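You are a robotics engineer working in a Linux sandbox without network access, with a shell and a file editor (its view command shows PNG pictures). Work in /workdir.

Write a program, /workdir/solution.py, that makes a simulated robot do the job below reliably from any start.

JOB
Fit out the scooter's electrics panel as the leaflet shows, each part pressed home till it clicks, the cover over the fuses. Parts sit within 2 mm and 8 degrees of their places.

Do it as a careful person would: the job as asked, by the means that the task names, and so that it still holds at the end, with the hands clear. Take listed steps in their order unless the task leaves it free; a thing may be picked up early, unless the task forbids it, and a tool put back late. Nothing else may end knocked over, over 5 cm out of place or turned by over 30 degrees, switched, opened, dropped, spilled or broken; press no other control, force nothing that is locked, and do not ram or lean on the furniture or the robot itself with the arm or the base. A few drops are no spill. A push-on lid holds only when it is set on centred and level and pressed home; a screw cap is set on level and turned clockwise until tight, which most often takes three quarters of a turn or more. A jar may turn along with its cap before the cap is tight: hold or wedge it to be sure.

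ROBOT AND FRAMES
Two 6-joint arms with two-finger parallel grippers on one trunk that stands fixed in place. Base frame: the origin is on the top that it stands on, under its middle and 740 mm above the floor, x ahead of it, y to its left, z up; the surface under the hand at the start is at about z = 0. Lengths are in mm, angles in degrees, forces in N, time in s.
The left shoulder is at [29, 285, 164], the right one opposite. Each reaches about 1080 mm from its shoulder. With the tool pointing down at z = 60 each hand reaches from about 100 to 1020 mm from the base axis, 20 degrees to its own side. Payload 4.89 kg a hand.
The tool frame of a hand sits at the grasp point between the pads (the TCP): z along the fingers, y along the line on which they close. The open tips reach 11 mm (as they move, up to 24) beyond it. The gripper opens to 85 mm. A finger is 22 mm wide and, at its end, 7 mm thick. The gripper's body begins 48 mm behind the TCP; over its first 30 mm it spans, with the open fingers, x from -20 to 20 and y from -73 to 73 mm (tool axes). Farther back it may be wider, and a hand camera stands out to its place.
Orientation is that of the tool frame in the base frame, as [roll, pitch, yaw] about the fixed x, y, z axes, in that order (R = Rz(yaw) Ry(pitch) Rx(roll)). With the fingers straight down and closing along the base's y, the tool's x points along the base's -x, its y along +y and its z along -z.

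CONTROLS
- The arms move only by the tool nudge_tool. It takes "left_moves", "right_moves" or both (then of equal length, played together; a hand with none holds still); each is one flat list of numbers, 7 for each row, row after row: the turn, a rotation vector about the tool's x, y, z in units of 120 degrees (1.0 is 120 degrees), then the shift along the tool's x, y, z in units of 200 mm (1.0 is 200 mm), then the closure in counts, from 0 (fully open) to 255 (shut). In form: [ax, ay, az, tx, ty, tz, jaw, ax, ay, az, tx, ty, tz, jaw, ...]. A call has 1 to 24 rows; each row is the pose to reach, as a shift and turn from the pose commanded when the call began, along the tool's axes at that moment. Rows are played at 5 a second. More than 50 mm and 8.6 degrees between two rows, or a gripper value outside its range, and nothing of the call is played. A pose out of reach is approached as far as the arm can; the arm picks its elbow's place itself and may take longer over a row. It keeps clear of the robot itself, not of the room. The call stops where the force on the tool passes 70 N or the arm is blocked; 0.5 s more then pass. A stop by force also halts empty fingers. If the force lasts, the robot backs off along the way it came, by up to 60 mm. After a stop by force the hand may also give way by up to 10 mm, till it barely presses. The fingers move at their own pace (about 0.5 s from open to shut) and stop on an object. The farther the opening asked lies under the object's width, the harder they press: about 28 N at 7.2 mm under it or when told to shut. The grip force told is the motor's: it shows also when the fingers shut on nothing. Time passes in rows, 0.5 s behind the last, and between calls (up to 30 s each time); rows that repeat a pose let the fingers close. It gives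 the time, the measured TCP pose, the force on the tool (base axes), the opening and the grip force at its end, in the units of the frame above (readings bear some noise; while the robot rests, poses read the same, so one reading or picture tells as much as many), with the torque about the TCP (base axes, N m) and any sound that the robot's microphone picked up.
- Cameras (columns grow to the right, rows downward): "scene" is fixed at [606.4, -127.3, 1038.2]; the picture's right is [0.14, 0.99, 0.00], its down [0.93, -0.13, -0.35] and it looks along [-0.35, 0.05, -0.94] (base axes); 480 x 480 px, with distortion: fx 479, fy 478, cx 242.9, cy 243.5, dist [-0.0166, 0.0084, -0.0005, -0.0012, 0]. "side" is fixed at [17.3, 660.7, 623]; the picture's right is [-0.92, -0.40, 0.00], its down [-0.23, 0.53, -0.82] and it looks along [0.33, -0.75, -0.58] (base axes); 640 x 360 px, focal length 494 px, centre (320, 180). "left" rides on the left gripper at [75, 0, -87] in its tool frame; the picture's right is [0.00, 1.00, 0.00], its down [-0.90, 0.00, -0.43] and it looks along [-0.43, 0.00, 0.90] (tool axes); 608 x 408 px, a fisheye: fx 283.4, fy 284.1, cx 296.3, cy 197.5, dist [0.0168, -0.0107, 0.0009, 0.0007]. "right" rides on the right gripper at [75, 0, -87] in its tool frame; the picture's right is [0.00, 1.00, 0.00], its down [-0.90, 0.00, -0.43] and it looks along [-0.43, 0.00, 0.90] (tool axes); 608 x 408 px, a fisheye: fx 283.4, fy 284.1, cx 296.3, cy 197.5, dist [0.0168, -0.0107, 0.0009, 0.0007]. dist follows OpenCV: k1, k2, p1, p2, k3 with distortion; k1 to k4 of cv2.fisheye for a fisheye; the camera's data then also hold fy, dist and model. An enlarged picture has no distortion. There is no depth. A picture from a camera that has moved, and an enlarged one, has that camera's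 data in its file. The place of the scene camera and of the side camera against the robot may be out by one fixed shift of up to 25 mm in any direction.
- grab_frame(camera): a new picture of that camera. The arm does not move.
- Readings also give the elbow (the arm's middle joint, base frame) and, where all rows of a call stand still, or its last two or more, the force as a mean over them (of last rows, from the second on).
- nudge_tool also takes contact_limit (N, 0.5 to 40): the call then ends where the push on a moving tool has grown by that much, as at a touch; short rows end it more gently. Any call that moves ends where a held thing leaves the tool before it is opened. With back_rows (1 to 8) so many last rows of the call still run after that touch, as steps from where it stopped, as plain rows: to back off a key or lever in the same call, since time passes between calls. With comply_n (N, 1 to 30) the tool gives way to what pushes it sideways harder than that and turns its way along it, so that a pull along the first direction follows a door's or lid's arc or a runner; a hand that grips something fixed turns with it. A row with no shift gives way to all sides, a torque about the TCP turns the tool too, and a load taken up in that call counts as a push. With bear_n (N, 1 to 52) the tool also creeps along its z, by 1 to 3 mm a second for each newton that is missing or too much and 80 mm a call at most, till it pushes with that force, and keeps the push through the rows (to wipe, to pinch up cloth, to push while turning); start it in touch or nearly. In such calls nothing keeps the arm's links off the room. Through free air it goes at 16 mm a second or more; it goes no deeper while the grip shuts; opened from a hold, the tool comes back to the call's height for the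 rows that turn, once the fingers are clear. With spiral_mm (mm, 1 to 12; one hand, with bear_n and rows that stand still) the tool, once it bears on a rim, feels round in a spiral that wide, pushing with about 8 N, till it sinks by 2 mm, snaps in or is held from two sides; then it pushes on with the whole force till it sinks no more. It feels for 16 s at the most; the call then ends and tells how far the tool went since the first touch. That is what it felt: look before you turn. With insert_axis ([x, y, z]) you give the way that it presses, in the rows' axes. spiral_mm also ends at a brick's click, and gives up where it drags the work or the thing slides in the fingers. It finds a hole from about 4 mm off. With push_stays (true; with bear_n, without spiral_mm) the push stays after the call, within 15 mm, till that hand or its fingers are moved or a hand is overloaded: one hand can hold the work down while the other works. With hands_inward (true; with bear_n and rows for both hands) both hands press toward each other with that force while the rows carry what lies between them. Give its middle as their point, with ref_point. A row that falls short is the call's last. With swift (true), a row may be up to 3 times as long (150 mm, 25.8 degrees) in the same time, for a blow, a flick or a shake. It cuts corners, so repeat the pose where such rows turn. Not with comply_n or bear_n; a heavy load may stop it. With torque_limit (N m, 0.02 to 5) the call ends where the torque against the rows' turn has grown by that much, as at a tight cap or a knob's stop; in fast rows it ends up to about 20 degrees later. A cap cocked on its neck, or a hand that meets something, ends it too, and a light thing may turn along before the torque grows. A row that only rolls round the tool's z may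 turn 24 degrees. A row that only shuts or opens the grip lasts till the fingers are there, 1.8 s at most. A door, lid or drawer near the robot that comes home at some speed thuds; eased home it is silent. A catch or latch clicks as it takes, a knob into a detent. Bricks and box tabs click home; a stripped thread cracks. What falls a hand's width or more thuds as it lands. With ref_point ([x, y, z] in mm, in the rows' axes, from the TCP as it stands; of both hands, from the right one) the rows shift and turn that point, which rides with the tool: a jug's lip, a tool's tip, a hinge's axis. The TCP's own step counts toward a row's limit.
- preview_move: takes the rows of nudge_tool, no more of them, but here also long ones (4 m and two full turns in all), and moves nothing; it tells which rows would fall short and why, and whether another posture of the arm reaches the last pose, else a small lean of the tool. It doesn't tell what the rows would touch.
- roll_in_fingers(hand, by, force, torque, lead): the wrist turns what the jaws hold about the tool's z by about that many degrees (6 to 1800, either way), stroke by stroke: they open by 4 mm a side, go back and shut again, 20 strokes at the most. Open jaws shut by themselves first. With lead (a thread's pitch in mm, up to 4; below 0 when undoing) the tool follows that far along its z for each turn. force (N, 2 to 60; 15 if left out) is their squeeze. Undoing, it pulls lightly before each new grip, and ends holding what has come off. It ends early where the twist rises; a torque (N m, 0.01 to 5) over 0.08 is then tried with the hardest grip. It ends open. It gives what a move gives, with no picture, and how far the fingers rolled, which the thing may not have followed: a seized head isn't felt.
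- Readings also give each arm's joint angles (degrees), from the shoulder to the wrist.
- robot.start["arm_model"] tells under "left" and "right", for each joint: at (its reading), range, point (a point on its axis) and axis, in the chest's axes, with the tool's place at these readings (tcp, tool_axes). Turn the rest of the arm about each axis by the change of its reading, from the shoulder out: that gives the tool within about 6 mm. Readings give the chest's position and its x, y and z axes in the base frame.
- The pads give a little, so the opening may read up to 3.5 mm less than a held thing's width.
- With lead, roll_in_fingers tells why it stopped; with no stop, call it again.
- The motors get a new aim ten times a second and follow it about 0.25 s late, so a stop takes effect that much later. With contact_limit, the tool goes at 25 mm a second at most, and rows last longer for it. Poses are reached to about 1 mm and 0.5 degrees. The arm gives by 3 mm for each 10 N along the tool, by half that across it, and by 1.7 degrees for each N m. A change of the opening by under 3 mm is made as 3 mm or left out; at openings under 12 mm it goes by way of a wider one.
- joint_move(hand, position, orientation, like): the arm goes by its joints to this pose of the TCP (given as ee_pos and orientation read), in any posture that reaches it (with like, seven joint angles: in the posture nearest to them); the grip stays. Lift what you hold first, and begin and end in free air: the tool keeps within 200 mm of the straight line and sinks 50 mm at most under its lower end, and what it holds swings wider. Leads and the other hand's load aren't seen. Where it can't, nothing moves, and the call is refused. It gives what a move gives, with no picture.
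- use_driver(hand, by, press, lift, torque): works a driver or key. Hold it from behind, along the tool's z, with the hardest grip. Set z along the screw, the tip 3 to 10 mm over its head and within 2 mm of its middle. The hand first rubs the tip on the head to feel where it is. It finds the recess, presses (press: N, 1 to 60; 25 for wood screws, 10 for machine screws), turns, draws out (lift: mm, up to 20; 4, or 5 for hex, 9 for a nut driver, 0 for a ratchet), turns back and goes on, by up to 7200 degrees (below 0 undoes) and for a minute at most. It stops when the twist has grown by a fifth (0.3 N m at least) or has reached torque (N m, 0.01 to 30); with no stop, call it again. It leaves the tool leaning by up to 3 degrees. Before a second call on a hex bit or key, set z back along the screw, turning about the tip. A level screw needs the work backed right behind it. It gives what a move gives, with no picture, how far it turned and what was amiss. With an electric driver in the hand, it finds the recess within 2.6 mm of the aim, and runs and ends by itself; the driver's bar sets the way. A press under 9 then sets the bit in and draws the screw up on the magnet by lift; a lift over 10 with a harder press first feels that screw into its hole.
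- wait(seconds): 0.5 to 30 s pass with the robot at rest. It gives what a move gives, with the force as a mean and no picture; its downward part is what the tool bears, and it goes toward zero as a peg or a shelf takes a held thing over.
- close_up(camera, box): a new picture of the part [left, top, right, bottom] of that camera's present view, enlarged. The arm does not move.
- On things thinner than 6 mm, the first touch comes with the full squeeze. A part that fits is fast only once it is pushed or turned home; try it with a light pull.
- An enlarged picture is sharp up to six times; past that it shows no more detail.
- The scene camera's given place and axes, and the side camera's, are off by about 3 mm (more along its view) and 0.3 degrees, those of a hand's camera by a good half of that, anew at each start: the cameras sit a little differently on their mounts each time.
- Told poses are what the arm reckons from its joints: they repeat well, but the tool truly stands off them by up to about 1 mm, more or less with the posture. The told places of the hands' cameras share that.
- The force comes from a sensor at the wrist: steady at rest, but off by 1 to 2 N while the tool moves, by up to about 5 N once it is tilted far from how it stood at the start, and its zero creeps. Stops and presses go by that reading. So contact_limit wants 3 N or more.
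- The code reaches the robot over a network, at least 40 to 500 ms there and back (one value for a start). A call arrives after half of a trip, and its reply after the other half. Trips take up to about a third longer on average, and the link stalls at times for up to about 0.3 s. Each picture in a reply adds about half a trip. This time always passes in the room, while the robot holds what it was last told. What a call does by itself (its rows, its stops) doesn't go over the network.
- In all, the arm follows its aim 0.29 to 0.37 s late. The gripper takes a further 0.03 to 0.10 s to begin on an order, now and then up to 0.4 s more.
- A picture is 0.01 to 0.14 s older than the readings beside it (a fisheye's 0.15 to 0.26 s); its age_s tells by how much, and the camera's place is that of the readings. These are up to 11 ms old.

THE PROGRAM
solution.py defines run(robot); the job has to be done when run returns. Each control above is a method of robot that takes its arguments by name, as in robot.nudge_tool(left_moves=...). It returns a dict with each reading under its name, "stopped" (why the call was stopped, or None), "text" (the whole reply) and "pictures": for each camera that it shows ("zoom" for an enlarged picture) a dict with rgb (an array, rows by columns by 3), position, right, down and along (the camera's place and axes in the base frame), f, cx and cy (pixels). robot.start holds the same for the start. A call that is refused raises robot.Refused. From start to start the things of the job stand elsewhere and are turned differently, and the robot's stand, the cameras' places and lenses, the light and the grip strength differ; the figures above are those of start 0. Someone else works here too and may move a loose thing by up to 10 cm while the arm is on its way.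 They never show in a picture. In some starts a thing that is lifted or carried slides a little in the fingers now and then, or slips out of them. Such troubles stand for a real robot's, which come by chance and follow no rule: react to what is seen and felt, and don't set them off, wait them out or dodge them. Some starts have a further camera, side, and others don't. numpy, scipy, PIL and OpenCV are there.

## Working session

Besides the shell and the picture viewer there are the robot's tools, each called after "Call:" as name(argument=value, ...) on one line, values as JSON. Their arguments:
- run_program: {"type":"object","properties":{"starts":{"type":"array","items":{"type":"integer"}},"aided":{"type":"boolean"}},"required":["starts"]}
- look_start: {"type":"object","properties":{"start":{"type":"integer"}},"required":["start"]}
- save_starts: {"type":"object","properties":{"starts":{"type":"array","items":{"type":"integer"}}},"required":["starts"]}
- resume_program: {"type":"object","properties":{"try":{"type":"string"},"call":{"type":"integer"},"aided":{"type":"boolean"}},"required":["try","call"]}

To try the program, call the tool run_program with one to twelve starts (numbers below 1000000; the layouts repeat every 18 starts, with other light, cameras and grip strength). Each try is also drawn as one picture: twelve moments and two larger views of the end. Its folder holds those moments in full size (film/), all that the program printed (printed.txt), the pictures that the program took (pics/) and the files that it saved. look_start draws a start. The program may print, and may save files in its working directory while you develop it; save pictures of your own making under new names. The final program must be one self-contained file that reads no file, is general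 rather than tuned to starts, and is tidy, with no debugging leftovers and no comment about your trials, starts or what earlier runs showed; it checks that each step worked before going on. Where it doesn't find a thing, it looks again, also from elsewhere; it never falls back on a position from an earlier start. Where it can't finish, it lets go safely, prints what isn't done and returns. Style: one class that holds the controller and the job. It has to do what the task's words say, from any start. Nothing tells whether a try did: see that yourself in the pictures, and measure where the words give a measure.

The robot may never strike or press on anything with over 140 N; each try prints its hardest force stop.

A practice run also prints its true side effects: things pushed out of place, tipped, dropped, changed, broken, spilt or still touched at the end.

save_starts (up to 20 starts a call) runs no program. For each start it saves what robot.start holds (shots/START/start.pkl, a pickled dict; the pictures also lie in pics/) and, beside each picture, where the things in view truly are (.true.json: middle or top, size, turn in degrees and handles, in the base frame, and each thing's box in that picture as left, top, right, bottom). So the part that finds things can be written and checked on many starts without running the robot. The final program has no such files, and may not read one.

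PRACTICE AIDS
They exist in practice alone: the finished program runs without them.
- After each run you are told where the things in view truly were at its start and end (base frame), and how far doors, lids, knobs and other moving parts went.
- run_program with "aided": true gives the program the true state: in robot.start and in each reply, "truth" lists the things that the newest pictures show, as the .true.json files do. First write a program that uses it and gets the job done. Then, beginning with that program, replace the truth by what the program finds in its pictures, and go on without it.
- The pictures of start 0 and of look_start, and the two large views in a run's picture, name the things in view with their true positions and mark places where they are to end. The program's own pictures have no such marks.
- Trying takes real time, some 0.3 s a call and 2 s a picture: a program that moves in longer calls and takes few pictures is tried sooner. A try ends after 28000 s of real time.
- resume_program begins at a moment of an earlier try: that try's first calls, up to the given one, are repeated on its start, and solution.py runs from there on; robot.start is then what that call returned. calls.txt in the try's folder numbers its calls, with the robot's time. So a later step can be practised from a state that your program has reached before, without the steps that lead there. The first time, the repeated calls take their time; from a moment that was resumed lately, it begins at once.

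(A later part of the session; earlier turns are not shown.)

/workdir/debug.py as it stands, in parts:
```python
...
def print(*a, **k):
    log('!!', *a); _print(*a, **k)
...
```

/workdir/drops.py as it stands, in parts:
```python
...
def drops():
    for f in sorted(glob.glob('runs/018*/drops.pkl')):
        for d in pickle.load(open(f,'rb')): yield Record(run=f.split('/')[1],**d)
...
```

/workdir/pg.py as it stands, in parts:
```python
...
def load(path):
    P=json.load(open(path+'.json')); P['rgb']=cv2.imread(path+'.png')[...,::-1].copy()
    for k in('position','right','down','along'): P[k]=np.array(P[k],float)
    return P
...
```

View /workdir/v/m.png

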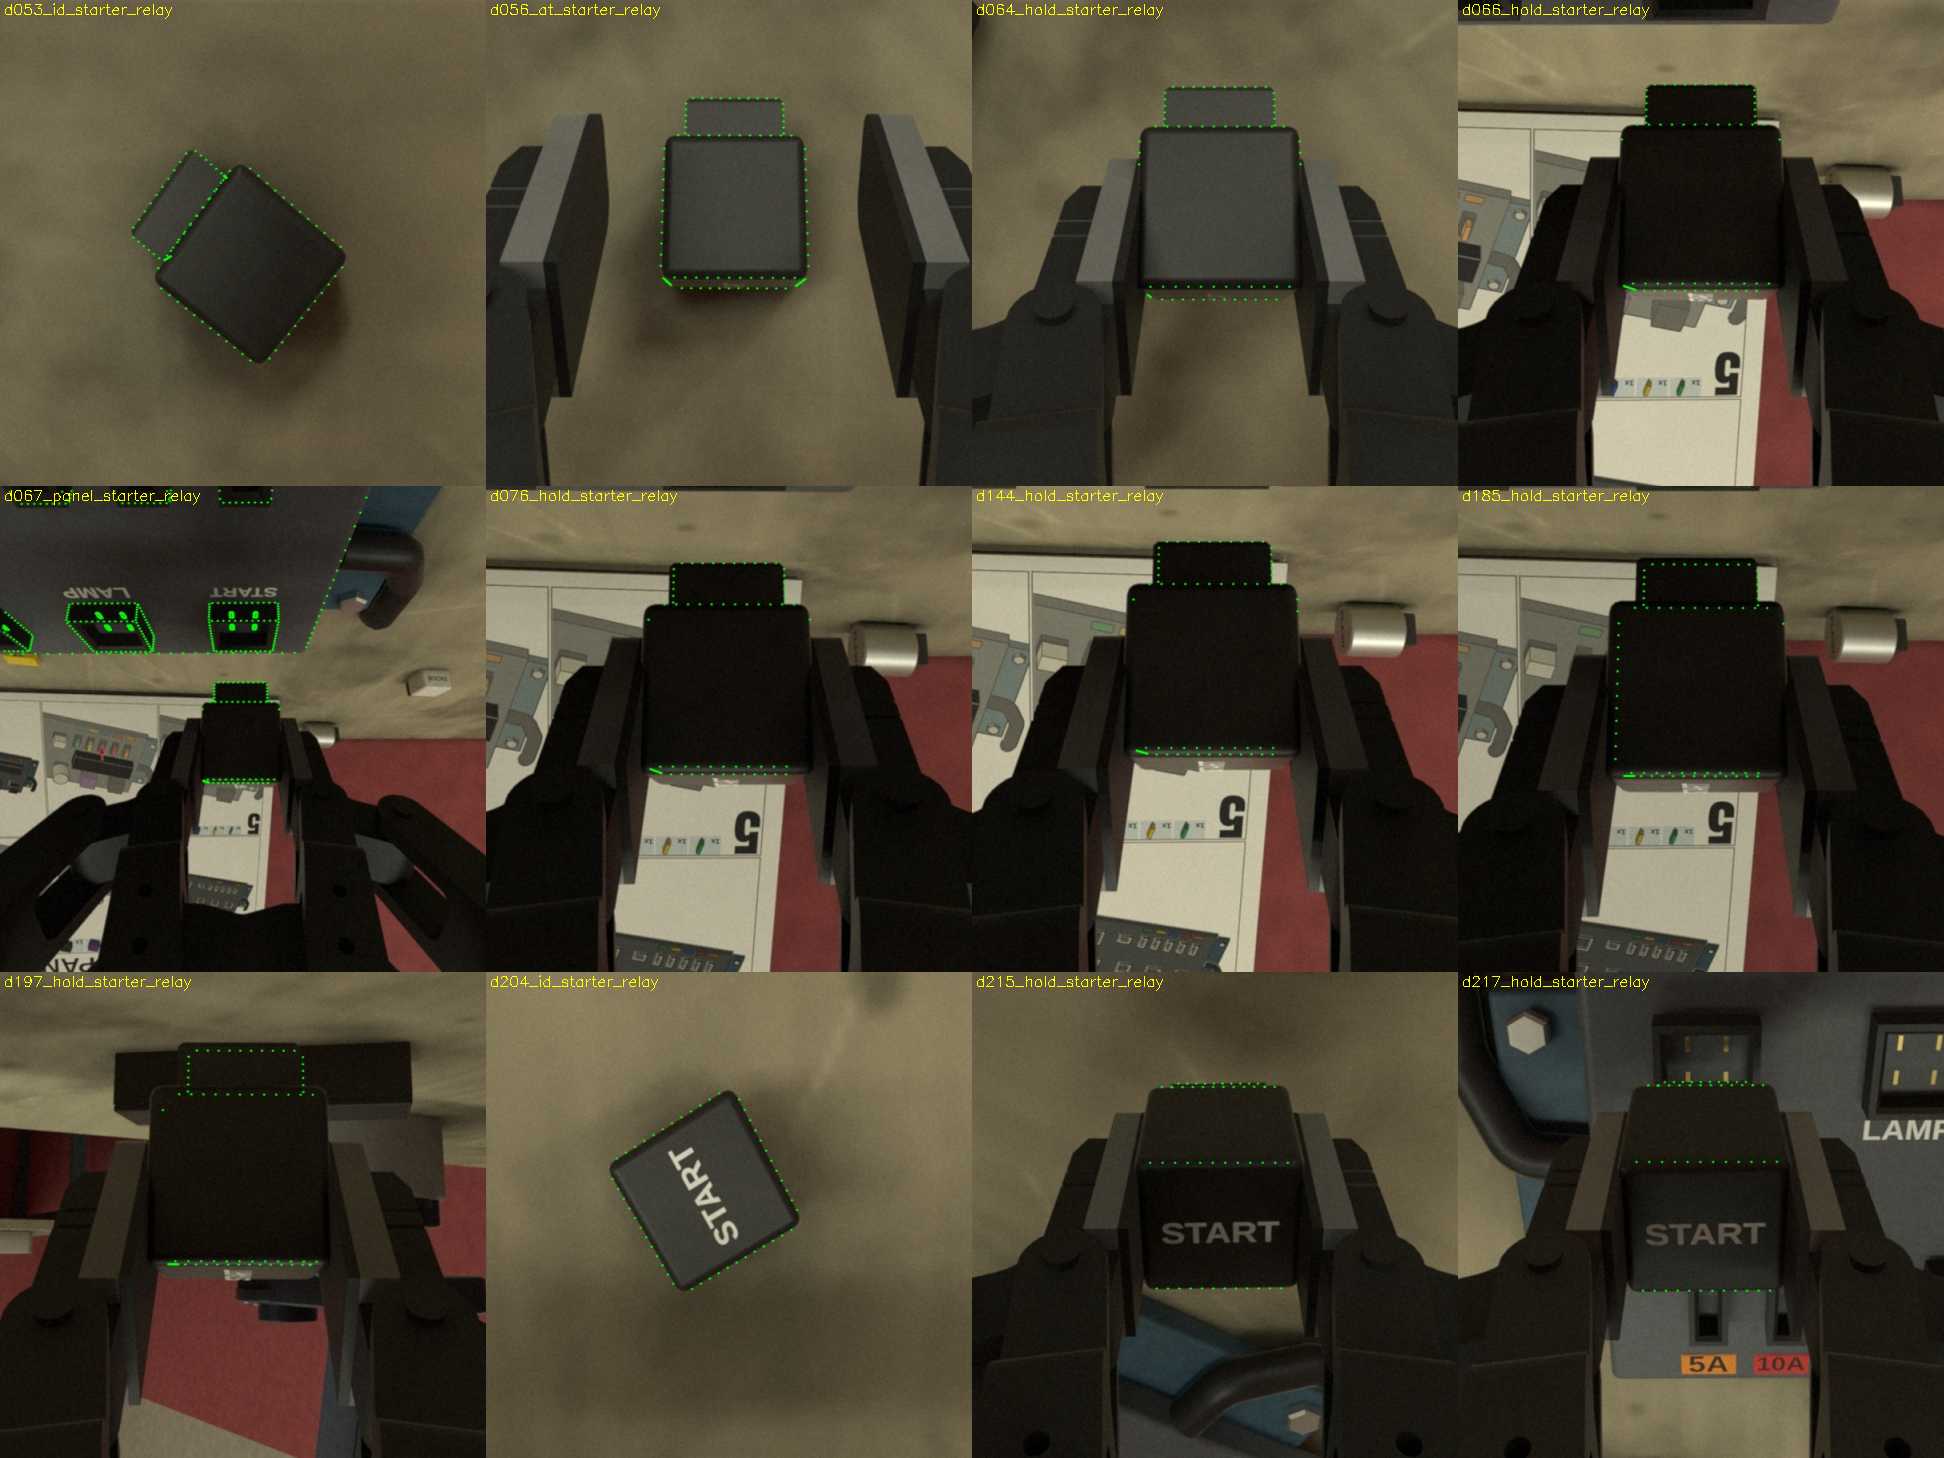

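```bash
cd /workdir && python - <<'E'
import json,glob,numpy as np
fs=sorted(glob.glob('runs/032_start525/pics/*.json'),key=lambda f:int(f.split('/')[-1].split('_')[0]))
T={int(l.split()[0]):l.split()[1] for l in open('runs/032_start525/calls.txt')}
for f in fs:
    n=int(f.split('/')[-1].split('_')[0])
    if 780<n<860:
        j=json.load(open(f)); print(f.split('/')[-1],np.round(j['position']),np.round(j['along'],2))
E
sed -n 735,790p runs/032_start525/calls.txt | paste -sd';' | fold -w 200; cat holds.py; cat drops.py | head -40; grep -n "TRIES\|^ROW\|BYPASS" src/[a-e]*.py
```

```text
783_zoom.json [ 320. -173.  177.] [ 0.21 -0.53 -0.82]
791_zoom.json [ 320. -173.  175.] [ 0.22 -0.53 -0.82]
793_zoom.json [ 379. -149.  176.] [-0.29 -0.49 -0.82]
799_zoom.json [ 313. -265.  158.] [ 0.21  0.37 -0.91]
807_zoom.json [ 313. -264.  158.] [ 0.22  0.37 -0.9 ]
809_zoom.json [ 350. -275.  158.] [ 0.    0.43 -0.9 ]
815_zoom.json [ 349. -141.  176.] [-0.   -0.56 -0.83]
824_zoom.json [ 351. -142.  176.] [-0.   -0.57 -0.82]
830_left.json [255. 171. 300.] [ 0.35 -0.   -0.94]
832_left.json [290. 195. 320.] [ 0.35 -0.   -0.94]
834_left.json [292.  64. 321.] [ 0.35 -0.   -0.94]
838_right.json [ 300. -142.  314.] [ 0.1 -0.  -1. ]
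841_left.json [359. 341. 421.] [ 0.    0.01 -1.  ]
843_left.json [360. 129. 421.] [-0.   -0.26 -0.96]
846_right.json [ 360. -340.  421.] [ 0.   -0.01 -1.  ]
848_right.json [ 360. -130.  420.] [ 0.    0.27 -0.96]
850_right.json [180. -18. 321.] [ 0.    0.35 -0.94]
853_right.json [ 163. -290.  318.] [ 0.3   0.18 -0.94]
856_left.json [163. 289. 321.] [ 0.3  -0.18 -0.94]
859_right.json [ 211. -427.  314.] [ 0.05  0.08 -1.  ]
735 1133.6 s close_up;736 1139.8 s nudge_tool;737 1139.9 s close_up;738 1141.1 s nudge_tool;739 1144.0 s nudge_tool;740 1145.6 s nudge_tool;741 1147.0 s nudge_tool;742 1154.0 s nudge_tool;743 1154.1 s
 close_up;744 1155.4 s nudge_tool;745 1157.8 s nudge_tool;746 1158.9 s nudge_tool;747 1160.1 s nudge_tool;748 1161.2 s nudge_tool;749 1163.2 s nudge_tool;750 1164.6 s nudge_tool;751 1164.6 s close_up;
752 1169.9 s nudge_tool;753 1170.0 s close_up;754 1171.2 s nudge_tool;755 1174.3 s nudge_tool;756 1175.8 s nudge_tool;757 1177.2 s nudge_tool;758 1181.0 s nudge_tool;759 1181.1 s close_up;760 1182.3 s
 nudge_tool;761 1184.7 s nudge_tool;762 1185.9 s nudge_tool;763 1187.1 s nudge_tool;764 1188.2 s nudge_tool;765 1189.8 s nudge_tool;766 1191.2 s nudge_tool;767 1191.2 s close_up;768 1196.8 s nudge_too
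l;769 1199.5 s nudge_tool;770 1205.0 s nudge_tool;771 1206.8 s nudge_tool;772 1209.4 s nudge_tool;773 1209.5 s grab_frame;774 1211.3 s nudge_tool;775 1211.3 s grab_frame;776 1213.5 s nudge_tool;777 12
13.6 s grab_frame;778 1216.8 s nudge_tool;779 1219.0 s nudge_tool;780 1221.5 s nudge_tool;781 1221.6 s grab_frame;782 1224.5 s nudge_tool;783 1228.0 s nudge_tool;784 1228.1 s grab_frame;785 1230.7 s n
udge_tool;786 1230.7 s grab_frame;787 1234.6 s nudge_tool;788 1238.2 s nudge_tool;789 1238.3 s grab_frame;790 1241.9 s nudge_tool
from dev import *
import re,os
def pairs():
    for d in sorted(glob.glob('runs/01[5689]_start*')+glob.glob('runs/02*_start*')):
        run=d[5:]; hs=[]; 
        for l in open(d+'/log.txt'):
            if ' shut ' in l: hs=[]
            m=re.match(r'\[(\d+) \d+\] hold ',l)
            if m:
                hs.append(int(m.group(1)))
                if len(hs)==2 and os.path.exists(d+'/s%03d.pkl'%hs[0]):
                    J=job(run,hs[0])
                    if J.hold: yield run,J.hold,hs[0],hs[1]
from dev import *
def drops():
    for f in sorted(glob.glob('runs/018*/drops.pkl')):
        for d in pickle.load(open(f,'rb')): yield Record(run=f.split('/')[1],**d)
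def crop(v,p,r,size):
    c=project(v,np.array(p,float)); k=size/2/(r*scale_at(v,p)); M=np.array([[k,0,size/2-k*c[0]],[0,k,size/2-k*c[1]]])
    return cv2.warpAffine(bgr(v.rgb),M,(size,size),flags=cv2.INTER_AREA if k<1 else cv2.INTER_CUBIC)
src/e_grasp.py:5:ROW = (44.0, 7.4)
src/e_grasp.py:10:TRIES = [(0, 0, 0), (0, 0, 4), (0, 0, -4), (1.4, 0, 0), (-1.4, 0, 0), (0, 1.2, 0), (0, -1.2, 0), (0, 0, 8), (0, 0, -8),
src/e_grasp.py:14:BYPASS = [(x, y, z) for x in (-135, 135) for y in (-215, -90, 0, 50, 100, 215) for z in (62, 95)]
```

```bash
cd /workdir && P=runs/032_start525/pics; python mont.py v/m.png 3 1.0 $P/793_zoom.png $P/809_zoom.png $P/815_zoom.png $P/824_zoom.png $P/830_left.png $P/838_right.png; cat src/e_grasp.py
```

```text
# ---------------------------------------------------------------- ways to grip, to look and to move

ROW = (44.0, 7.4)
JOINT_WEIGHTS = np.array([1, 1, 1, 0.6, 0.6, 0.4])
HOVER, SEAT_HOVER = 45.0, 32.0
REGRIP_COST, DEAD_END_COST, SHUNNED_COST = 2.0, 15.0, 6.0
# Where a part is offered to its socket, one try after the other: along the pads, across them, and a turn for cans.
TRIES = [(0, 0, 0), (0, 0, 4), (0, 0, -4), (1.4, 0, 0), (-1.4, 0, 0), (0, 1.2, 0), (0, -1.2, 0), (0, 0, 8), (0, 0, -8),
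         (2.8, 0, 0), (-2.8, 0, 0), (1.4, 1.2, 0), (-1.4, -1.2, 0), (1.4, -1.2, 0), (-1.4, 1.2, 0), (4.2, 0, 0),
         (-4.2, 0, 0)]
# Places round the panel by which a part may be carried.
BYPASS = [(x, y, z) for x in (-135, 135) for y in (-215, -90, 0, 50, 100, 215) for z in (62, 95)]
STRAIGHT_DOWN = np.array([[0.0, 0, -1]])
OTHER = {"left": "right", "right": "left"}
PARK = {hand: shift(310, side * 300, 470) @ DOWN for hand, side in SIDE.items()}


@functools.cache
def grasps_of(name):
    """The ways to grip a part: the tool's pose in the part's frame, the width between the pads, and a cost."""
    part = PARTS[name]
    body, (bottom, top) = part.solids[0], bounds(part.solids)
    low, thin = body.centre - body.half, part.kind == "fuse"
    corners, inset = np.array(list(itertools.product(*zip(low, top)))), 0.7 if thin else 2.0
    pad = np.float32([(-11, 0), (11, 0), (11, -PAD_LENGTH), (-11, -PAD_LENGTH)])
    grasps = []
    for closing, angle in itertools.product(range(2 if thin else 3), range(0, 360, 15)):
        width, y = (top - bottom)[closing], np.eye(3)[closing]
        z = apply(spin(y * angle), np.eye(3)[closing - 1])
        x = np.cross(y, z)
        # The tips go past the middle, but stop short of the faces on which the part may rest.
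        tip, overhang = (low + top) / 2 + 12 * z, PAD_WIDTH / 2 * np.abs(x)
        tip = np.where(z < -0.45, np.maximum(tip, low + inset + overhang - [0, 0, 0.2 * thin]), tip)
        tip = np.where(z > 0.45, np.minimum(tip, top - inset - overhang), tip)
        tip[closing] = (bottom + top)[closing] / 2
        if thin:
            offsets = [(np.array([0, 0, up]) - back * z, abs(up) / 16 + 0.8 * back)
                       for up in (0, 4, -4, 8, -8) for back in (0, 1.2, 3.5)]
        else:
            offsets = [(side * max(8.0, 0.7 * body.half @ np.abs(x)) * x, 1.2 * abs(side)) for side in (0, 1, -1)]
        for offset, extra in offsets + [(-9 * z, 0)]:
            tips = pose_of(np.array([x, y, z]).T, tip + offset)
            face = cv2.convexHull(np.float32(apply(inverse(tips), corners)[:, ::2]))
            area = cv2.intersectConvexConvex(face, pad)[0]
            if width < 62 and area > (11.5 if thin else 130) and face[..., 1].min() > -46:
                cost = 1.2 * max(0, 1 - area / (40 if thin else 400)) + extra + 0.8 * (closing == 2)
                grasps += [Record(pose=tips @ turn("z", flip) @ shift(z=-tip_reach(width)), width=width, cost=cost)
                           for flip in (0, 180)]
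    return sorted(grasps, key=lambda grasp: grasp.cost)


def from_above(tool, width):
    """Tells whether the hand comes from above, with pads that stay over the table when they shut on `width`."""
    tips = itertools.product((-PAD_WIDTH / 2, PAD_WIDTH / 2), (-width / 2, width / 2), [tip_reach(width)])
    return tool[2, 2] < -0.45 and apply(tool, list(tips))[:, 2].min() > 0.2


def overreach(hand, point):
    """The cost of working on the other hand's side."""
    return (max(0, -SIDE[hand] * point[1]) / 150) ** 2


def ways_of(part):
    """The turns that leave a part's shape as it is."""
    return [turn("z", 360 * k / part.ways) for k in range(part.ways)]


def seats_of(part):
    return [shift(*part.seat, PANEL_TOP) @ way for way in ways_of(part)]


def camera_pose(eye, yaw, tilt):
    """The tool's pose that puts its camera at `eye`."""
    return shift(*eye) @ turn("z", yaw) @ turn("y", tilt) @ DOWN @ shift(*-CAMERA)


STATIONS = [(hand, camera_pose((360, side * y, 420), -90 * side, tilt))
            for hand, side in SIDE.items() for y, tilt in ((340, 26), (130, 10))]


def joint_path(arm, start, end):
    """(joints, tool pose) at steps that are short enough for one row each."""
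    count = 1
    while True:
        steps = [(joints, arm_frames(arm, joints)[3]) for joints in np.linspace(start, end, count + 1)]
        worst = max(np.max(np.divide(apart(a[1], b[1]), ROW)) for a, b in zip(steps, steps[1:]))
        if worst <= 1:
            return steps[1:]
        count = max(count + 1, int(count * worst))


def posture_holds(arm, joints):
    """Tells whether the arm, sent to the tool pose of these joint angles, takes these very angles."""
    taken = arm_joints(arm, arm_frames(arm, joints)[3], spare=1.0)
    return taken is not None and np.abs(taken - joints).max() < 0.1 and abs(joints[4] - 90) < 78


def stopovers(arm, first, last, poses, strays):
    """Joint angles at which a way may bend: at `poses`, back from and above its ends, and at `strays` chance places."""
    poses = poses + [shift(z=up) @ arm_frames(arm, end)[3] @ shift(z=-back)
                     for end in (first, last) for back in (0, 90) for up in (0, 40, 80, 140, 220, 320) if back or up]
    stops = [joints for joints in (arm_joints(arm, pose) for pose in poses) if joints is not None]
    chance = np.random.default_rng(strays)
    for share in np.clip(chance.uniform(-0.3, 1.3, strays), 0, 1):
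        stops.append(first + share * (last - first) + chance.normal(0, 25, 6) * chance.uniform(0.2, 1))
    return stops


def shortest_way(stops, weights, passable, patience=400):
    """The shortest chain of stops from the first to the second, if any. Only the legs that it needs are tried."""
    lengths = (np.linalg.norm((stops[:, None] - stops) * JOINT_WEIGHTS, axis=2) + 8) * weights
    clear = functools.cache(lambda a, b: passable(stops[a], stops[b]))
    for _ in range(patience):
        before, chain = dijkstra(lengths, indices=1, return_predecessors=True)[1], [0]
        while chain[-1] != 1:
            if before[chain[-1]] < 0:
                return []
            chain.append(before[chain[-1]])
        barred = next((leg for leg in itertools.pairwise(chain) if not clear(*leg)), None)
        if barred is None:
            return stops[chain]
        lengths[barred] = lengths[barred[::-1]] = np.inf
    return []


def grown_way(first, last, free, rounds):
    """Joint angles at short steps along some clear way, if any. A tree is grown from each end till the two meet."""
    chance = np.random.default_rng(rounds)
    trees = [Record(tips=np.array([end]), branches=[[end]]) for end in (first, last)]

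    def extended(tree, aim):
        distances = np.linalg.norm((tree.tips - aim) * JOINT_WEIGHTS, axis=1)
        branch = tree.branches[distances.argmin()]
        for joints in itertools.takewhile(free, np.linspace(branch[-1], aim, int(distances.min() / 2) + 2)[1:]):
            branch, tree.tips = [*branch, joints], np.vstack([tree.tips, joints])
            tree.branches.append(branch)
        return branch

    for _ in range(rounds):
        ours, theirs = sorted(trees, key=lambda tree: len(tree.tips))
        near = extended(ours, chance.choice(ours.tips) + chance.normal(0, 20, 6) * chance.uniform(0.2, 1))
        far = extended(theirs, near[-1])
        if np.allclose(far[-1], near[-1]):
            return near + far[-2::-1] if ours is trees[0] else far + near[-2::-1]
    return []


def straightened(way, passable):
    """Leaves out the steps of a way that can be cut off."""
    if len(way) < 3:
        return way
    onward = next((k for k in range(len(way) - 1, 1, -1) if passable(way[0], way[k])), 1)
    return [way[0], *straightened(way[onward:], passable)]


def share_over(points, things, margin):
    """For each two points, how much of the line between them runs over the things or within `margin` of them."""
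    lines = np.linspace(points[:, None], points[None], 12) * [1, 1, 0] + [0, 0, 10]
    gaps = ball_gaps(np.pad(lines.reshape(-1, 3), ((0, 0), (0, 1))), stacked(things))
    return (gaps.min(axis=0) < margin).reshape(lines.shape[:3]).mean(axis=0)


def free_spots(part, near, room):
    """Some open places for a part on the table, not far from a point."""
    points = np.array([(x, y, 25, 0) for x in range(200, 600, 25) for y in range(-450, 451, 25)], float)
    space = np.min([ball_gaps(points, stack)[1:].min(axis=0) for stack in room.values()], axis=0)
    space -= np.linalg.norm(part.solids[0].half[:2])
    merit = np.minimum(space, 70) - 0.08 * np.linalg.norm(points[:, :2] - near[:2], axis=1)
    merit[space < 22], spots = -np.inf, []
    while len(spots) < 7 and merit.max() > -np.inf:
        spots.append(points[merit.argmax(), :2])
        merit[np.linalg.norm(points[:, :2] - spots[-1], axis=1) < 70] = -np.inf
    return spots


def fingertip_poses(part, pose):
    """(cost, pose) of the ways to set the shut finger tips on top of a part, the best first."""
    points = apply(levelled(part, pose), lattice(hull_of(part)[0], 1.5))
    crown, found = points[points[:, 2] > points[:, 2].max() - 1], []
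    middle = np.array([*crown.mean(axis=0)[:2], crown[:, 2].max()])
    for yaw, tilt, offset in itertools.product(range(0, 360, 15), (0, -25, 25, -50, 50), offsets_within(15, 5)):
        face = shift(*middle) @ turn("z", yaw) @ shift(*offset)
        under = (np.abs(apply(inverse(face), crown)[:, :2]) < [2 if tilt else PAD_WIDTH / 2 - 1, PAD_THICKNESS - 1])
        if under.all(axis=1).sum() >= min(3, len(crown)):
            tool = face @ turn("y", tilt) @ DOWN @ shift(np.sign(tilt) * PAD_WIDTH / 2, 0, -tip_reach(0))
            found.append((abs(tilt) / 25 + np.linalg.norm(offset) / (4 if tilt else 8), tool))
    return sorted(found, key=lambda option: option[0])


def pushing_poses(part, pose, way):
    """(cost, pose) of the ways to set the shut finger tips down behind a part that is to be pushed along a way."""
    frame, pose, found = turn("z", bearing(way)), levelled(part, pose), []
    (low, high), hull = bounds(hull_of(part), inverse(frame) @ pose), stacked(placed(pose, hull_of(part)))
    for yaw, aside, height in itertools.product(range(0, 360, 90), (0, -4, 4, -8, 8), (2, 4.5, 8, 12)):
        if low[2] + height < high[2] - 2.5:
            tools = (frame @ shift(low[0] - back, (low[1] + high[1]) / 2 + aside, low[2] + height) @ turn("z", yaw)
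                     @ DOWN @ shift(z=-tip_reach(0)) for back in itertools.count(4, 1.5))
            tool = next(tool for tool in tools if box_gaps(tool, finger_sweep(0, 0), hull).min() > 2)
            found.append((abs(aside) / 3.5 + height / 8, tool))
    return found
```

View /workdir/v/m.png

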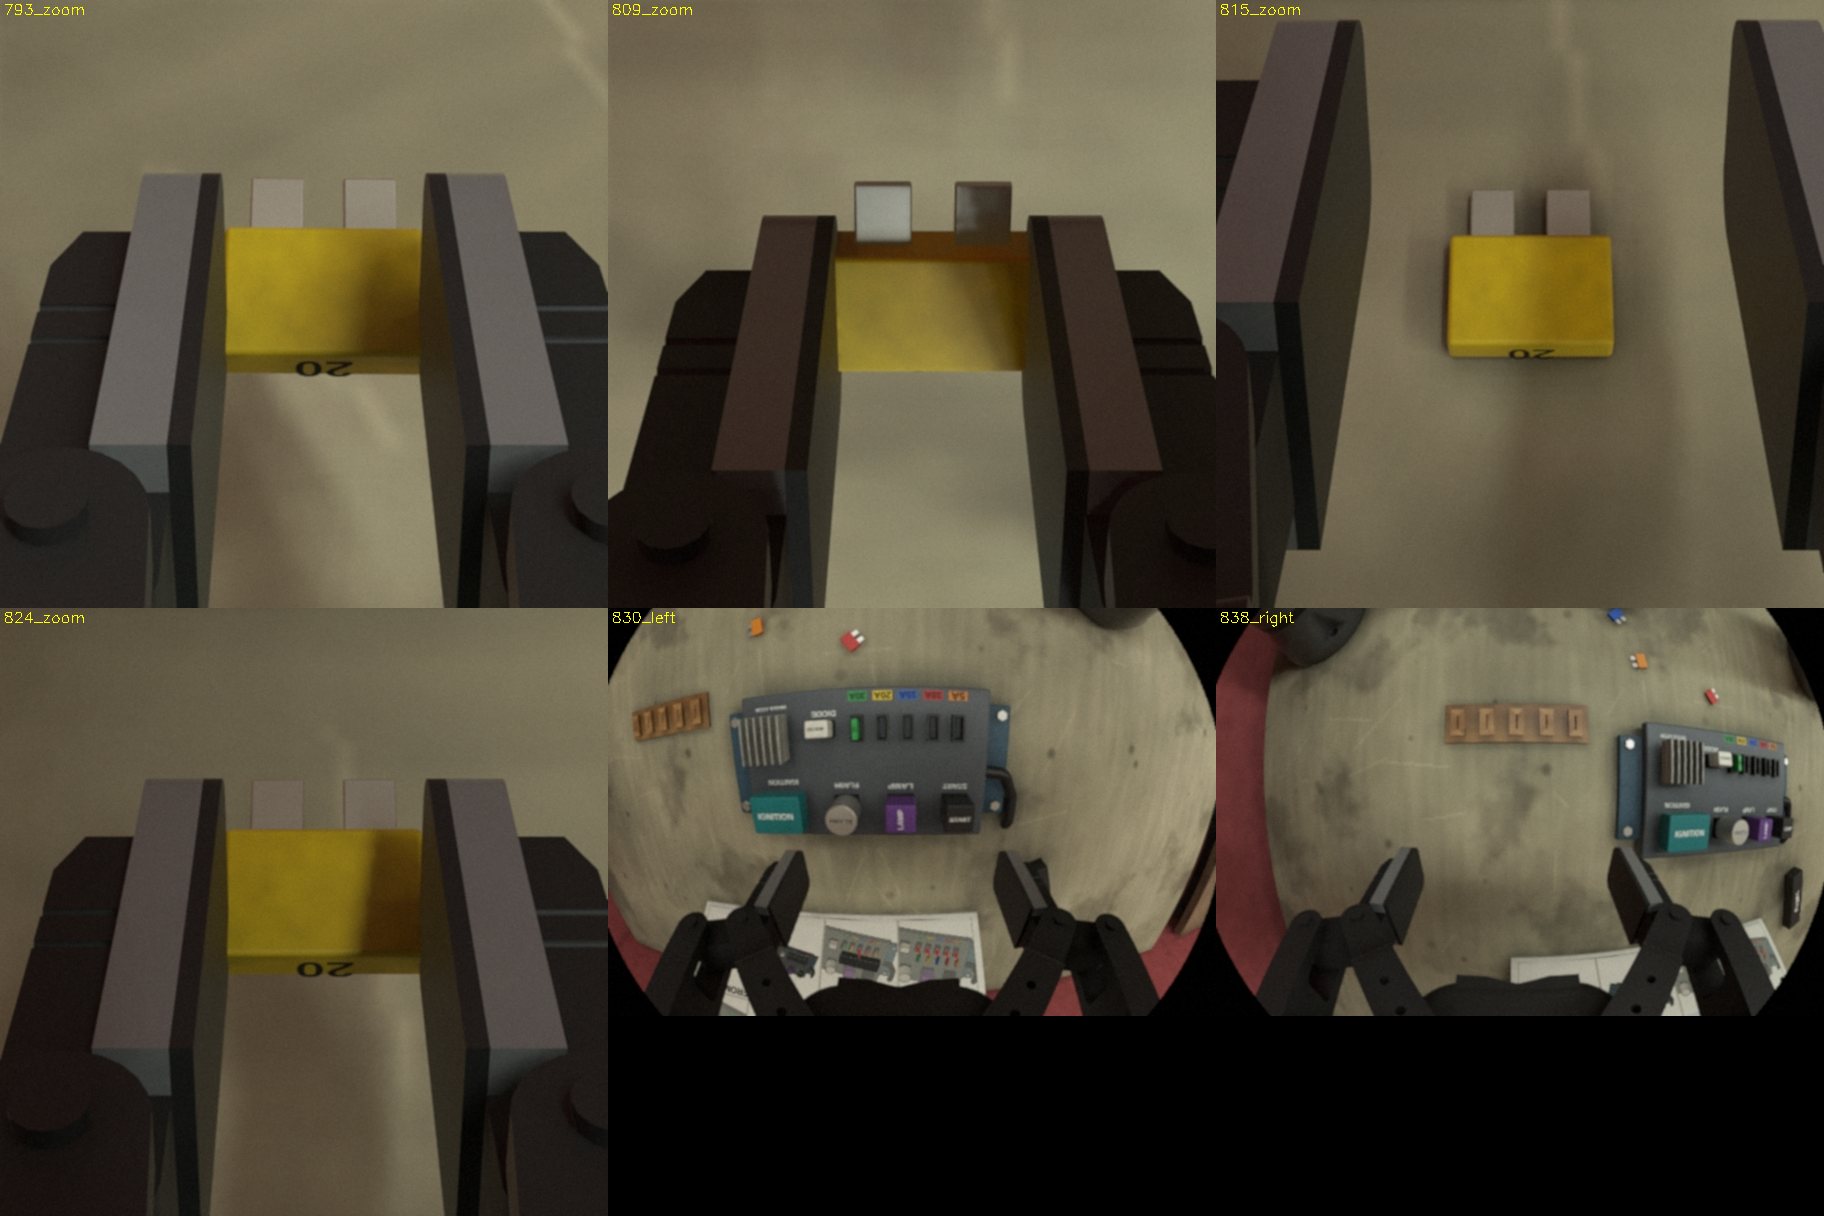

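```bash
cd /workdir && cat dev.py; cat src/c_fit.py; sed -n 1,60p debug.py
```

```text
import pickle,glob,time,sys,json
open('/tmp/all.py','w').write(''.join(open(f).read() for f in sorted(glob.glob('/workdir/src/[a-h]_*.py')))); exec(compile(open('/tmp/all.py').read(),'/tmp/all.py','exec'))
from mont import mont
np.set_printoptions(precision=2,suppress=True,linewidth=170)
def shots(path): return pickle.load(open(path+'/shots.pkl','rb'))
def bgr(a): return np.ascontiguousarray(a[...,::-1])
def old_blinds(tool,opening):
    return placed(tool,finger_solids(opening)+[box((40,130,45),-93),box((75,75,60),-150)])
def prep(v):
    if not hasattr(v,'blinds'): v.blinds=hand_blinds(v.tool,v.opening)
    return v
def draw(v,solids,pose,blinds=(),im=None,col=(0,255,0),crop=None,size=300):
    im=bgr(v.rgb).copy() if im is None else im
    e=outline(v,solids,pose,blinds)
    if crop:
        c=project(v,apply(pose,solids[0].centre)); r=crop*scale_at(v,pose[:3,3]); k=size/2/r
        M=np.array([[k,0,size/2-k*c[0]],[0,k,size/2-k*c[1]]]); im=cv2.warpAffine(im,M,(size,size),flags=cv2.INTER_CUBIC); px=e.pixels*k+M[:,2]
    else: px=e.pixels
    for p,w in zip(px,e.weights): cv2.circle(im,tuple(np.round(p*16).astype(int)),14,col if w>.9 else (255,255,0),-1,cv2.LINE_AA,4)
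    return im
RUNS={int(p.split('start')[1]):p for p in glob.glob('/workdir/runs/00[67]_start*')}
def vw(run,n):
    v=pickle.load(open('/workdir/runs/%s/v%03d.pkl'%(run,n),'rb')); v.rgb=cv2.imdecode(v.rgb,1); return v
def gam(im,g=0.6): return np.uint8(255*(im/255.)**g)
def job(run,n):
    J=PanelJob.__new__(PanelJob); vars(J).update(pickle.load(open('/workdir/runs/%s/s%03d.pkl'%(run,n),'rb')))
    J.popped=J.clicked=False
    if not hasattr(J,'leaflet'): J.leaflet=J.tall_things[0][0]@inverse(SHEET_LEAN@shift(5,0,152)); J.tall_things=leaflet_obstacles(J.leaflet)
    return J


# ---------------------------------------------------------------- fitting models to pictures


def edges_of(solid):
    """Rows of: a point on an edge's core line, its direction, and the normals of the two faces that meet there."""
    if not hasattr(solid, "edges"):
        core, axes, rows = solid.half - solid.radius, np.eye(3), []
        if solid.round:
            for angle, up in itertools.product(np.arange(0, 360, 9.0), (-axes[2], axes[2])):
                out, along = turn("z", angle)[:3, :2].T
                rows.append((out * core[0] + up * core[2], along, out, up))
        else:
            for k, a, b in itertools.product(range(3), (-1, 1), (-1, 1)):
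                first, second = a * axes[k - 1], b * axes[k - 2]
                count = int(3.5 * np.sqrt(core[k])) if core[k] > 0.5 else 0
                for share in (np.arange(count) * 2 + 1 - count) / max(count, 1):
                    rows.append(((first + second + share * axes[k]) * core, axes[k], first, second))
        solid.edges = np.array(rows)
    return solid.edges


def pad_lines(opening):
    """A solid that is nothing but the sharp edges of the two pads, as the hand's camera sees them."""
    tip, x, rows = tip_reach(opening), PAD_WIDTH / 2 - 0.15, []
    back = tip - PAD_LENGTH + 0.3
    for side in (-1, 1):
        inner, outer = side * opening / 2, side * (opening / 2 + PAD_THICKNESS)
        lines = [((a, y, back), (a, y, tip - 5)) for a, y in ((x, inner), (x, outer), (-x, inner))]
        lines += [((x, inner, z), (x, outer, z)) for z in (back, tip - 3.4)] + [((-6, inner, tip), (6, inner, tip))]
        for start, end in np.array(lines):
            rows += [(point, unit(end - start), (0, 0, -1), (0, 0, 1)) for point in np.linspace(start, end, 12)[1:-1]]
    solid = box((0, 0, 0))
    solid.edges = np.array(rows)
    return solid


def hidden(points, eye, obstacles, margin=0.0):
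    """Tells which points have an obstacle, grown by `margin`, between them and the eye."""
    if not obstacles:
        return np.zeros(len(points), bool)
    stack = stacked(obstacles)
    half = (stack.half + stack.radius[:, None] + margin)[:, None]
    start = (points[None] - stack.poses[:, None, :3, 3]) @ stack.poses[:, :3, :3]
    way = (eye - points) @ stack.poses[:, :3, :3] + 1e-9
    near, far = (-np.sign(way) * half - start) / way, (np.sign(way) * half - start) / way
    return (np.maximum(near.max(axis=2), 0) < np.minimum(far.min(axis=2), 1)).any(axis=0)


def cores(solids):
    """Obstacles that lie just inside the solids."""
    obstacles = []
    for solid in solids:
        half = solid.half - 0.3 * solid.radius - 0.1
        if solid.round:
            obstacles += [(shift(*solid.centre) @ turn("z", angle), half * [0.97, 0.24, 1], 0.0)
                          for angle in np.arange(0, 180, 22.5)]
        elif half.min() > 0 and not solid.hollow:
            obstacles.append((shift(*solid.centre), half, 0.0))
    return obstacles


def outline(view, solids, pose, blinds=()):
    """The visible edges of a thing: points, their pixels, normals in the picture and weights."""
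    eye, pieces = apply(inverse(pose), view.pose[:3, 3]), []
    for solid in solids:
        rows = edges_of(solid)
        if solid.round:
            towards = eye - solid.centre
            aside = np.degrees(np.arccos(min(1.0, solid.half[0] / np.hypot(*towards[:2]))))
            core = solid.half - solid.radius
            frames = [turn("z", bearing(towards) + side * aside)[:3, :3] @ np.diag([1, -side, 1]) for side in (-1, 1)]
            flanks = [(f @ [core[0], 0, z], f[:, 2], f @ [0.7, 0.7, 0], f @ [0.7, -0.7, 0])
                      for f in frames for z in np.linspace(-core[2], core[2], 16)]
            rows = np.concatenate([rows, np.array(flanks)])
        points, along, first, second = rows[:, 0] + solid.centre, rows[:, 1], rows[:, 2], rows[:, 3]
        rays = unit(eye - points)
        facing = np.array([(rays * first).sum(axis=1), (rays * second).sum(axis=1)])
        rim = facing.min(axis=0) <= 0
        across = unit(np.cross(along, rays))
        across *= np.copysign(1, (across * (first + second)).sum(axis=1, keepdims=True))
        points = points + solid.radius * np.where(rim[:, None], across, unit(first + second))
        weights = np.where(rim, 1.0, 0.5 * np.clip(facing.min(axis=0) * 4, 0, 1))
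        pieces.append(np.column_stack([points, along, across, weights])[facing.max(axis=0) > 0])
    rows = np.vstack(pieces)
    rows = rows[~hidden(rows[:, :3], eye, cores(solids))]
    points, along, across = apply(pose, rows[:, :3]), rows[:, 3:6] @ pose[:3, :3].T, rows[:, 6:9] @ pose[:3, :3].T
    pixels = project(view, points)
    step = project(view, points + along) - pixels
    normals = unit(step[:, ::-1] * [1, -1])
    normals *= np.sign(((project(view, points + across) - pixels) * normals).sum(axis=1, keepdims=True))
    keep = in_picture(view, pixels) & ~hidden(points, view.pose[:3, 3], [*view.blinds, *blinds], 1.5)
    return Record(points=points[keep], pixels=pixels[keep], normals=normals[keep], weights=rows[keep, 9],
                  share=keep.mean() if len(keep) else 0.0)


def blurred(image, pixels):
    return cv2.GaussianBlur(image.astype(np.float32), (0, 0), pixels)


def tones_of(rgb):
    """A picture as logarithms of brightness, redness and blueness, in which shadows change only the first."""
    red, green, blue = np.log(rgb).transpose(2, 0, 1)
    return np.dstack([(red + green + blue) / 3, red - green, blue - green])


def tones(view):
    if not hasattr(view, "tones"):
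        view.tones = tones_of(blurred(view.rgb, 0.8) + 12)
    return view.tones


def scale_at(view, point):
    """Pixels to the millimetre."""
    return view.focal[0] / np.linalg.norm(np.asarray(point) - view.pose[:3, 3])


def edge_peaks(view, edges, reach):
    """Offsets (pixels) and strengths of the picture's edges within `reach` pixels across each model edge."""
    offsets = np.arange(-int(reach) - 3, int(reach) + 4.0)
    along = edges.normals[:, ::-1] * [1, -1]
    spots = (edges.pixels[:, None, None] + offsets[:, None, None] * edges.normals[:, None, None]
             + np.array([-2.0, 0, 2])[:, None] * along[:, None, None])
    profile = sample(tones(view), spots).mean(axis=2)
    contrast = np.linalg.norm((profile[:, 3:-1] - profile[:, 1:-3]) * [1, 1.5, 1.5], axis=2)
    # An edge is placed by plain brightness, since logarithms would pull it toward its dark side.
    slope = np.linalg.norm((profile[:, 2:] - profile[:, :-2]) * [1, 1.5, 1.5], axis=2) * np.exp(profile[:, 1:-1, 0])
    before, here, after = slope[:, :-2], slope[:, 1:-1], slope[:, 2:]
    fine = 0.5 * (before - after) / np.minimum(before - 2 * here + after, -1e-6)
    strength = np.where((here > before) & (here >= after), contrast ** 2 / (contrast ** 2 + 0.06 ** 2), 0)
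    return offsets[2:-2] + np.clip(fine, -0.5, 0.5), strength


def edge_clues(view, edges, axes, reach):
    """For each edge point: its place, its weight, how it moves in the picture along `axes`, and the picture's edges."""
    slide = [((project(view, edges.points + axis) - edges.pixels) * edges.normals).sum(axis=1) for axis in axes.T]
    return edges.points, edges.weights, np.transpose(slide), *edge_peaks(view, edges, reach)


def fit(views, solids, pose, spread, axes=DOWN, blinds=(), reach=3.0):
    """Moves a thing till its edges lie on those in the pictures, from up to `reach` off.

    `spread` tells how far it may shift along and turn about `axes`. Gives the pose, a score from 0 to 1 and the share
    of the edges that is in view.
    """
    pivot, axes, spread = apply(pose, solids[0].centre), axes[:3, :3], np.array(spread, float) + 1e-4
    scale, moved = np.mean([scale_at(view, pivot) for view in views]), np.zeros(6)
    finest = max(1.0, 0.25 * scale)
    for width in np.geomspace(max(0.6 * reach * scale, finest), finest, 4):
        outlines = [outline(view, solids, pose, blinds) for view in views]
        clues = [edge_clues(view, edges, axes, 2.5 * width) for view, edges in zip(views, outlines)]
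        points, weights, slide, offsets, strength = (np.concatenate(column) for column in zip(*clues))
        if len(points) < 12:
            return Record(pose=pose, score=0.0, share=0.0)
        effect, step = np.hstack([slide, np.radians(np.cross((points - pivot) @ axes, slide))]), np.zeros(6)
        for _ in range(6):
            pull = strength * np.exp(-0.5 * ((offsets - (effect @ step)[:, None]) / width) ** 2)
            total = pull.sum(axis=1) + 1e-9
            weighted = effect.T * weights * total / (total + 0.3) / (2 * width) ** 2
            step = np.linalg.solve(weighted @ effect + np.diag(spread ** -2.0),
                                   weighted @ ((pull * offsets).sum(axis=1) / total) - moved / spread ** 2)
        moved += step
        pose = shift(*axes @ step[:3]) @ about(pivot, spin(axes @ step[3:])) @ pose
        pivot = pivot + axes @ step[:3]
    return Record(pose=pose, score=np.average(pull.max(axis=1), weights=weights + 1e-9),
                  share=np.mean([edges.share for edges in outlines]))


def edge_field(view, blur):
    """Blurred edge strength by direction: the picture's saturated structure tensor (xx, xy, yy)."""
    slopes = [cv2.Sobel(tones(view), cv2.CV_32F, *order) * np.float32([0.25, 0.37, 0.37]) for order in ((1, 0), (0, 1))]
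    field = np.dstack([(slopes[i] * slopes[j]).sum(axis=2) for i, j in ((0, 0), (0, 1), (1, 1))])
    return blurred(field / (field[..., :1] + field[..., 2:] + 0.12 ** 2), blur)


def offsets_within(radius, step, flat=True):
    """A grid of shifts in a level disc, or in a ball."""
    span = np.arange(-(radius // step), radius // step + 1) * step
    grid = np.array(list(itertools.product(span, span, [0] if flat else span)))
    return grid[np.linalg.norm(grid, axis=1) <= radius]


def resting_places(body, middle, radius, step, supports):
    """Shifts in a ball that leave a body's middle where it may be when the body rests on the supports."""
    shifts = offsets_within(radius, step, flat=False)
    gaps = ball_gaps(np.pad(middle + shifts, ((0, 0), (0, 1))), supports).min(axis=0)
    possible = (gaps > body.half.min() - step - 1) & (gaps < np.linalg.norm(body.half) + step + 6)
    return shifts[possible] if possible.any() else shifts


def sweep(views, solids, poses, radius, step, supports=None):
    """Gives the best place of each pose within `radius`, level or over `supports`; the likeliest comes first."""
    middle = apply(poses[0], solids[0].centre)
    shifts = resting_places(solids[0], middle, radius, step, supports) if supports else offsets_within(radius, step)
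    scores, weights = np.zeros((len(poses), len(shifts))), np.zeros((len(poses), 1))
    for view in views:
        field = edge_field(view, max(0.7, 0.55 * step * scale_at(view, middle)))
        slides = project(view, middle + shifts) - project(view, middle)
        for k, pose in enumerate(poses):
            edges = outline(view, solids, pose)
            x, y = edges.normals.T
            across = np.column_stack([x * x - 0.4 * y * y, 2.8 * x * y, y * y - 0.4 * x * x]) * edges.weights[:, None]
            scores[k] += np.einsum("spk,pk->s", sample(field, edges.pixels + slides[:, None]), across)
            weights[k] += edges.weights.sum()
    scores /= np.maximum(weights, 12)
    return [shift(*shifts[scores[k].argmax()]) @ poses[k] for k in np.argsort(-scores.max(axis=1))]


# ================= development logging (not part of the final program)
import os, pickle, re, time, traceback
np.set_printoptions(precision=2, suppress=True, linewidth=200, legacy='1.25')
LOG = open('log.txt', 'w'); COUNT = [0, 0]; JOB = [None]
def log(*a): _print('[%d %.0f]' % (COUNT[1], JOB[0].now['t']), re.sub(r'array|\s+(?=[\s\]])|(?<=\[)\s+', '', ' '.join(map(str, a))) if a[0] != 'CRASH' else a[1], file=LOG, flush=True)
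def tilt_of(T): return round(np.degrees(np.arccos(min(1, -T[2, 2]))))
def snap(v, items, tag):
    im = v.rgb[..., ::-1].copy()
    for solids, pose, bl in items:
        if pose is not None:
            for p in outline(v, solids, pose, bl).pixels: cv2.circle(im, tuple(np.round(p * 16).astype(int)), 14, (0, 255, 0), -1, cv2.LINE_AA, 4)
    cv2.imwrite('d%03d_%s.jpg' % (COUNT[1], tag.replace(' ', '_')), im)
def keep(s): pickle.dump({k: v for k, v in vars(s).items() if k not in ('robot', 'last', 'lenses', 'now')} | {'now': {k: v for k, v in s.now.items() if k != 'pictures'}}, open('s%03d.pkl' % COUNT[1], 'wb'))
def wrap(name):
    def deco(f):
        old = getattr(PanelJob, name); setattr(PanelJob, name, lambda s, *a, **k: f(s, lambda *b, **c: old(s, *b, **c), *a, **k))
    return deco
@wrap('call')
def _(s, old, control, **k):
    JOB[0] = s; COUNT[1] += 1; r = old(control, **k)
    extra = [l for l in r['text'].split('\n') if not l.startswith(('left', 'right', 't:', 'chest'))]
    if control == 'preview_move' or r.get('stopped') or any('heard' in l for l in extra): log('  reply', r.get('stopped'), [l for l in extra if 'heard' in l or not r.get('stopped')])
    if getattr(s, 'verbose', 0) and control == 'nudge_tool':
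        h = 'left' if 'left_moves' in k else 'right'; log('    ', np.array(r[h + '_ee_pos']), 'F', np.array(r[h + '_wrist_force']), 'op', r[h + '_opening'])
    return r
@wrap('view')
def _(s, old, hand, p):
    v = s.last = old(hand, p); v.tool = s.tool(hand); v.hand = hand; v.opening = s.opening(hand)
    pickle.dump(Record(**{**vars(v), 'rgb': cv2.imencode('.png', v.rgb)[1]}), open('v%03d.pkl' % COUNT[1], 'wb')); return v
@wrap('calibrate')
def _(s, old, hand): old(hand); log('mount', hand, s.mounts[hand])
@wrap('survey')
def _(s, old):
    old(); log('SURVEY panel', s.panel[:3, 3], round(bearing(s.panel[:3, 0]), 2), 'block', s.block[:2, 3], 'leaf', s.tall_things[0][0][:3, 3], 'edges', np.array(s.edges), 'missing', [n for n in PARTS if n not in s.loose])
_recognise = recognise; SEEN = []
def recognise(view, chart, part, *a, **k):
    r = _recognise(view, chart, part, *a, **k); SEEN.append(([n for n, p in PARTS.items() if p is part][0], r)); return r
_fit = fit; FITS = [None]
def fit(*a, **k): FITS[0] = _fit(*a, **k); return FITS[0]
@wrap('identify')
def _(s, old, hand, names, point, radius, *a):
    SEEN.clear(); ok = old(hand, names, point, radius, *a); R = sorted(SEEN, key=lambda x: -x[1].score); n, r = R[0]
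    log('identify', ok, point[:2].round(), round(radius), [(m, round(x.score, 2)) for m, x in R[:2]], r.pose is not None and (r.pose[:3, 3].round(1), r.pose[2, 2].round(1), round(r.share, 2)))
    snap(s.last, [(PARTS[n].solids, r.pose, ())], 'id ' + n); return ok
@wrap('advance')
def _(s, old, name): keep(s); old(name)
@wrap('inspect')
def _(s, old, name):
    P = s.loose[name].pose; old(name); log('inspected', name, np.array(apart(P, s.loose[name].pose)))
@wrap('find')
def _(s, old, name): log('FIND', name); old(name)
@wrap('route')
def _(s, old, hand, goal):
    t = time.process_time(); r = old(hand, goal); t = time.process_time() - t
    if t > 2: log('slow route %.1fs' % t, len(r))
    return r
@wrap('plan_pick')
def _(s, old, name):
```

```bash
cd /workdir && export OMP_NUM_THREADS=1; nproc; python - <<'E'
from drops import *
for d in drops():
    v=vars(d); print({k:(np.round(x).tolist() if isinstance(x,np.ndarray) and x.size<5 else x) for k,x in v.items() if k in ('run','name','tool','truth','at','lead','centre')} if 0 else list(v)); break
E
for f in runs/02[345]*/log.txt runs/031*/log.txt; do grep -A12 "has left the fingers" $f | grep -m3 "left the fingers\|identify True\|PINPOINT" | cut -c1-150 | head -0; done; ls runs/023_start400 | grep -c pkl
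```

```text
1
['run', 'name', 'truth', 'wide', 'views', 'state']
159
```

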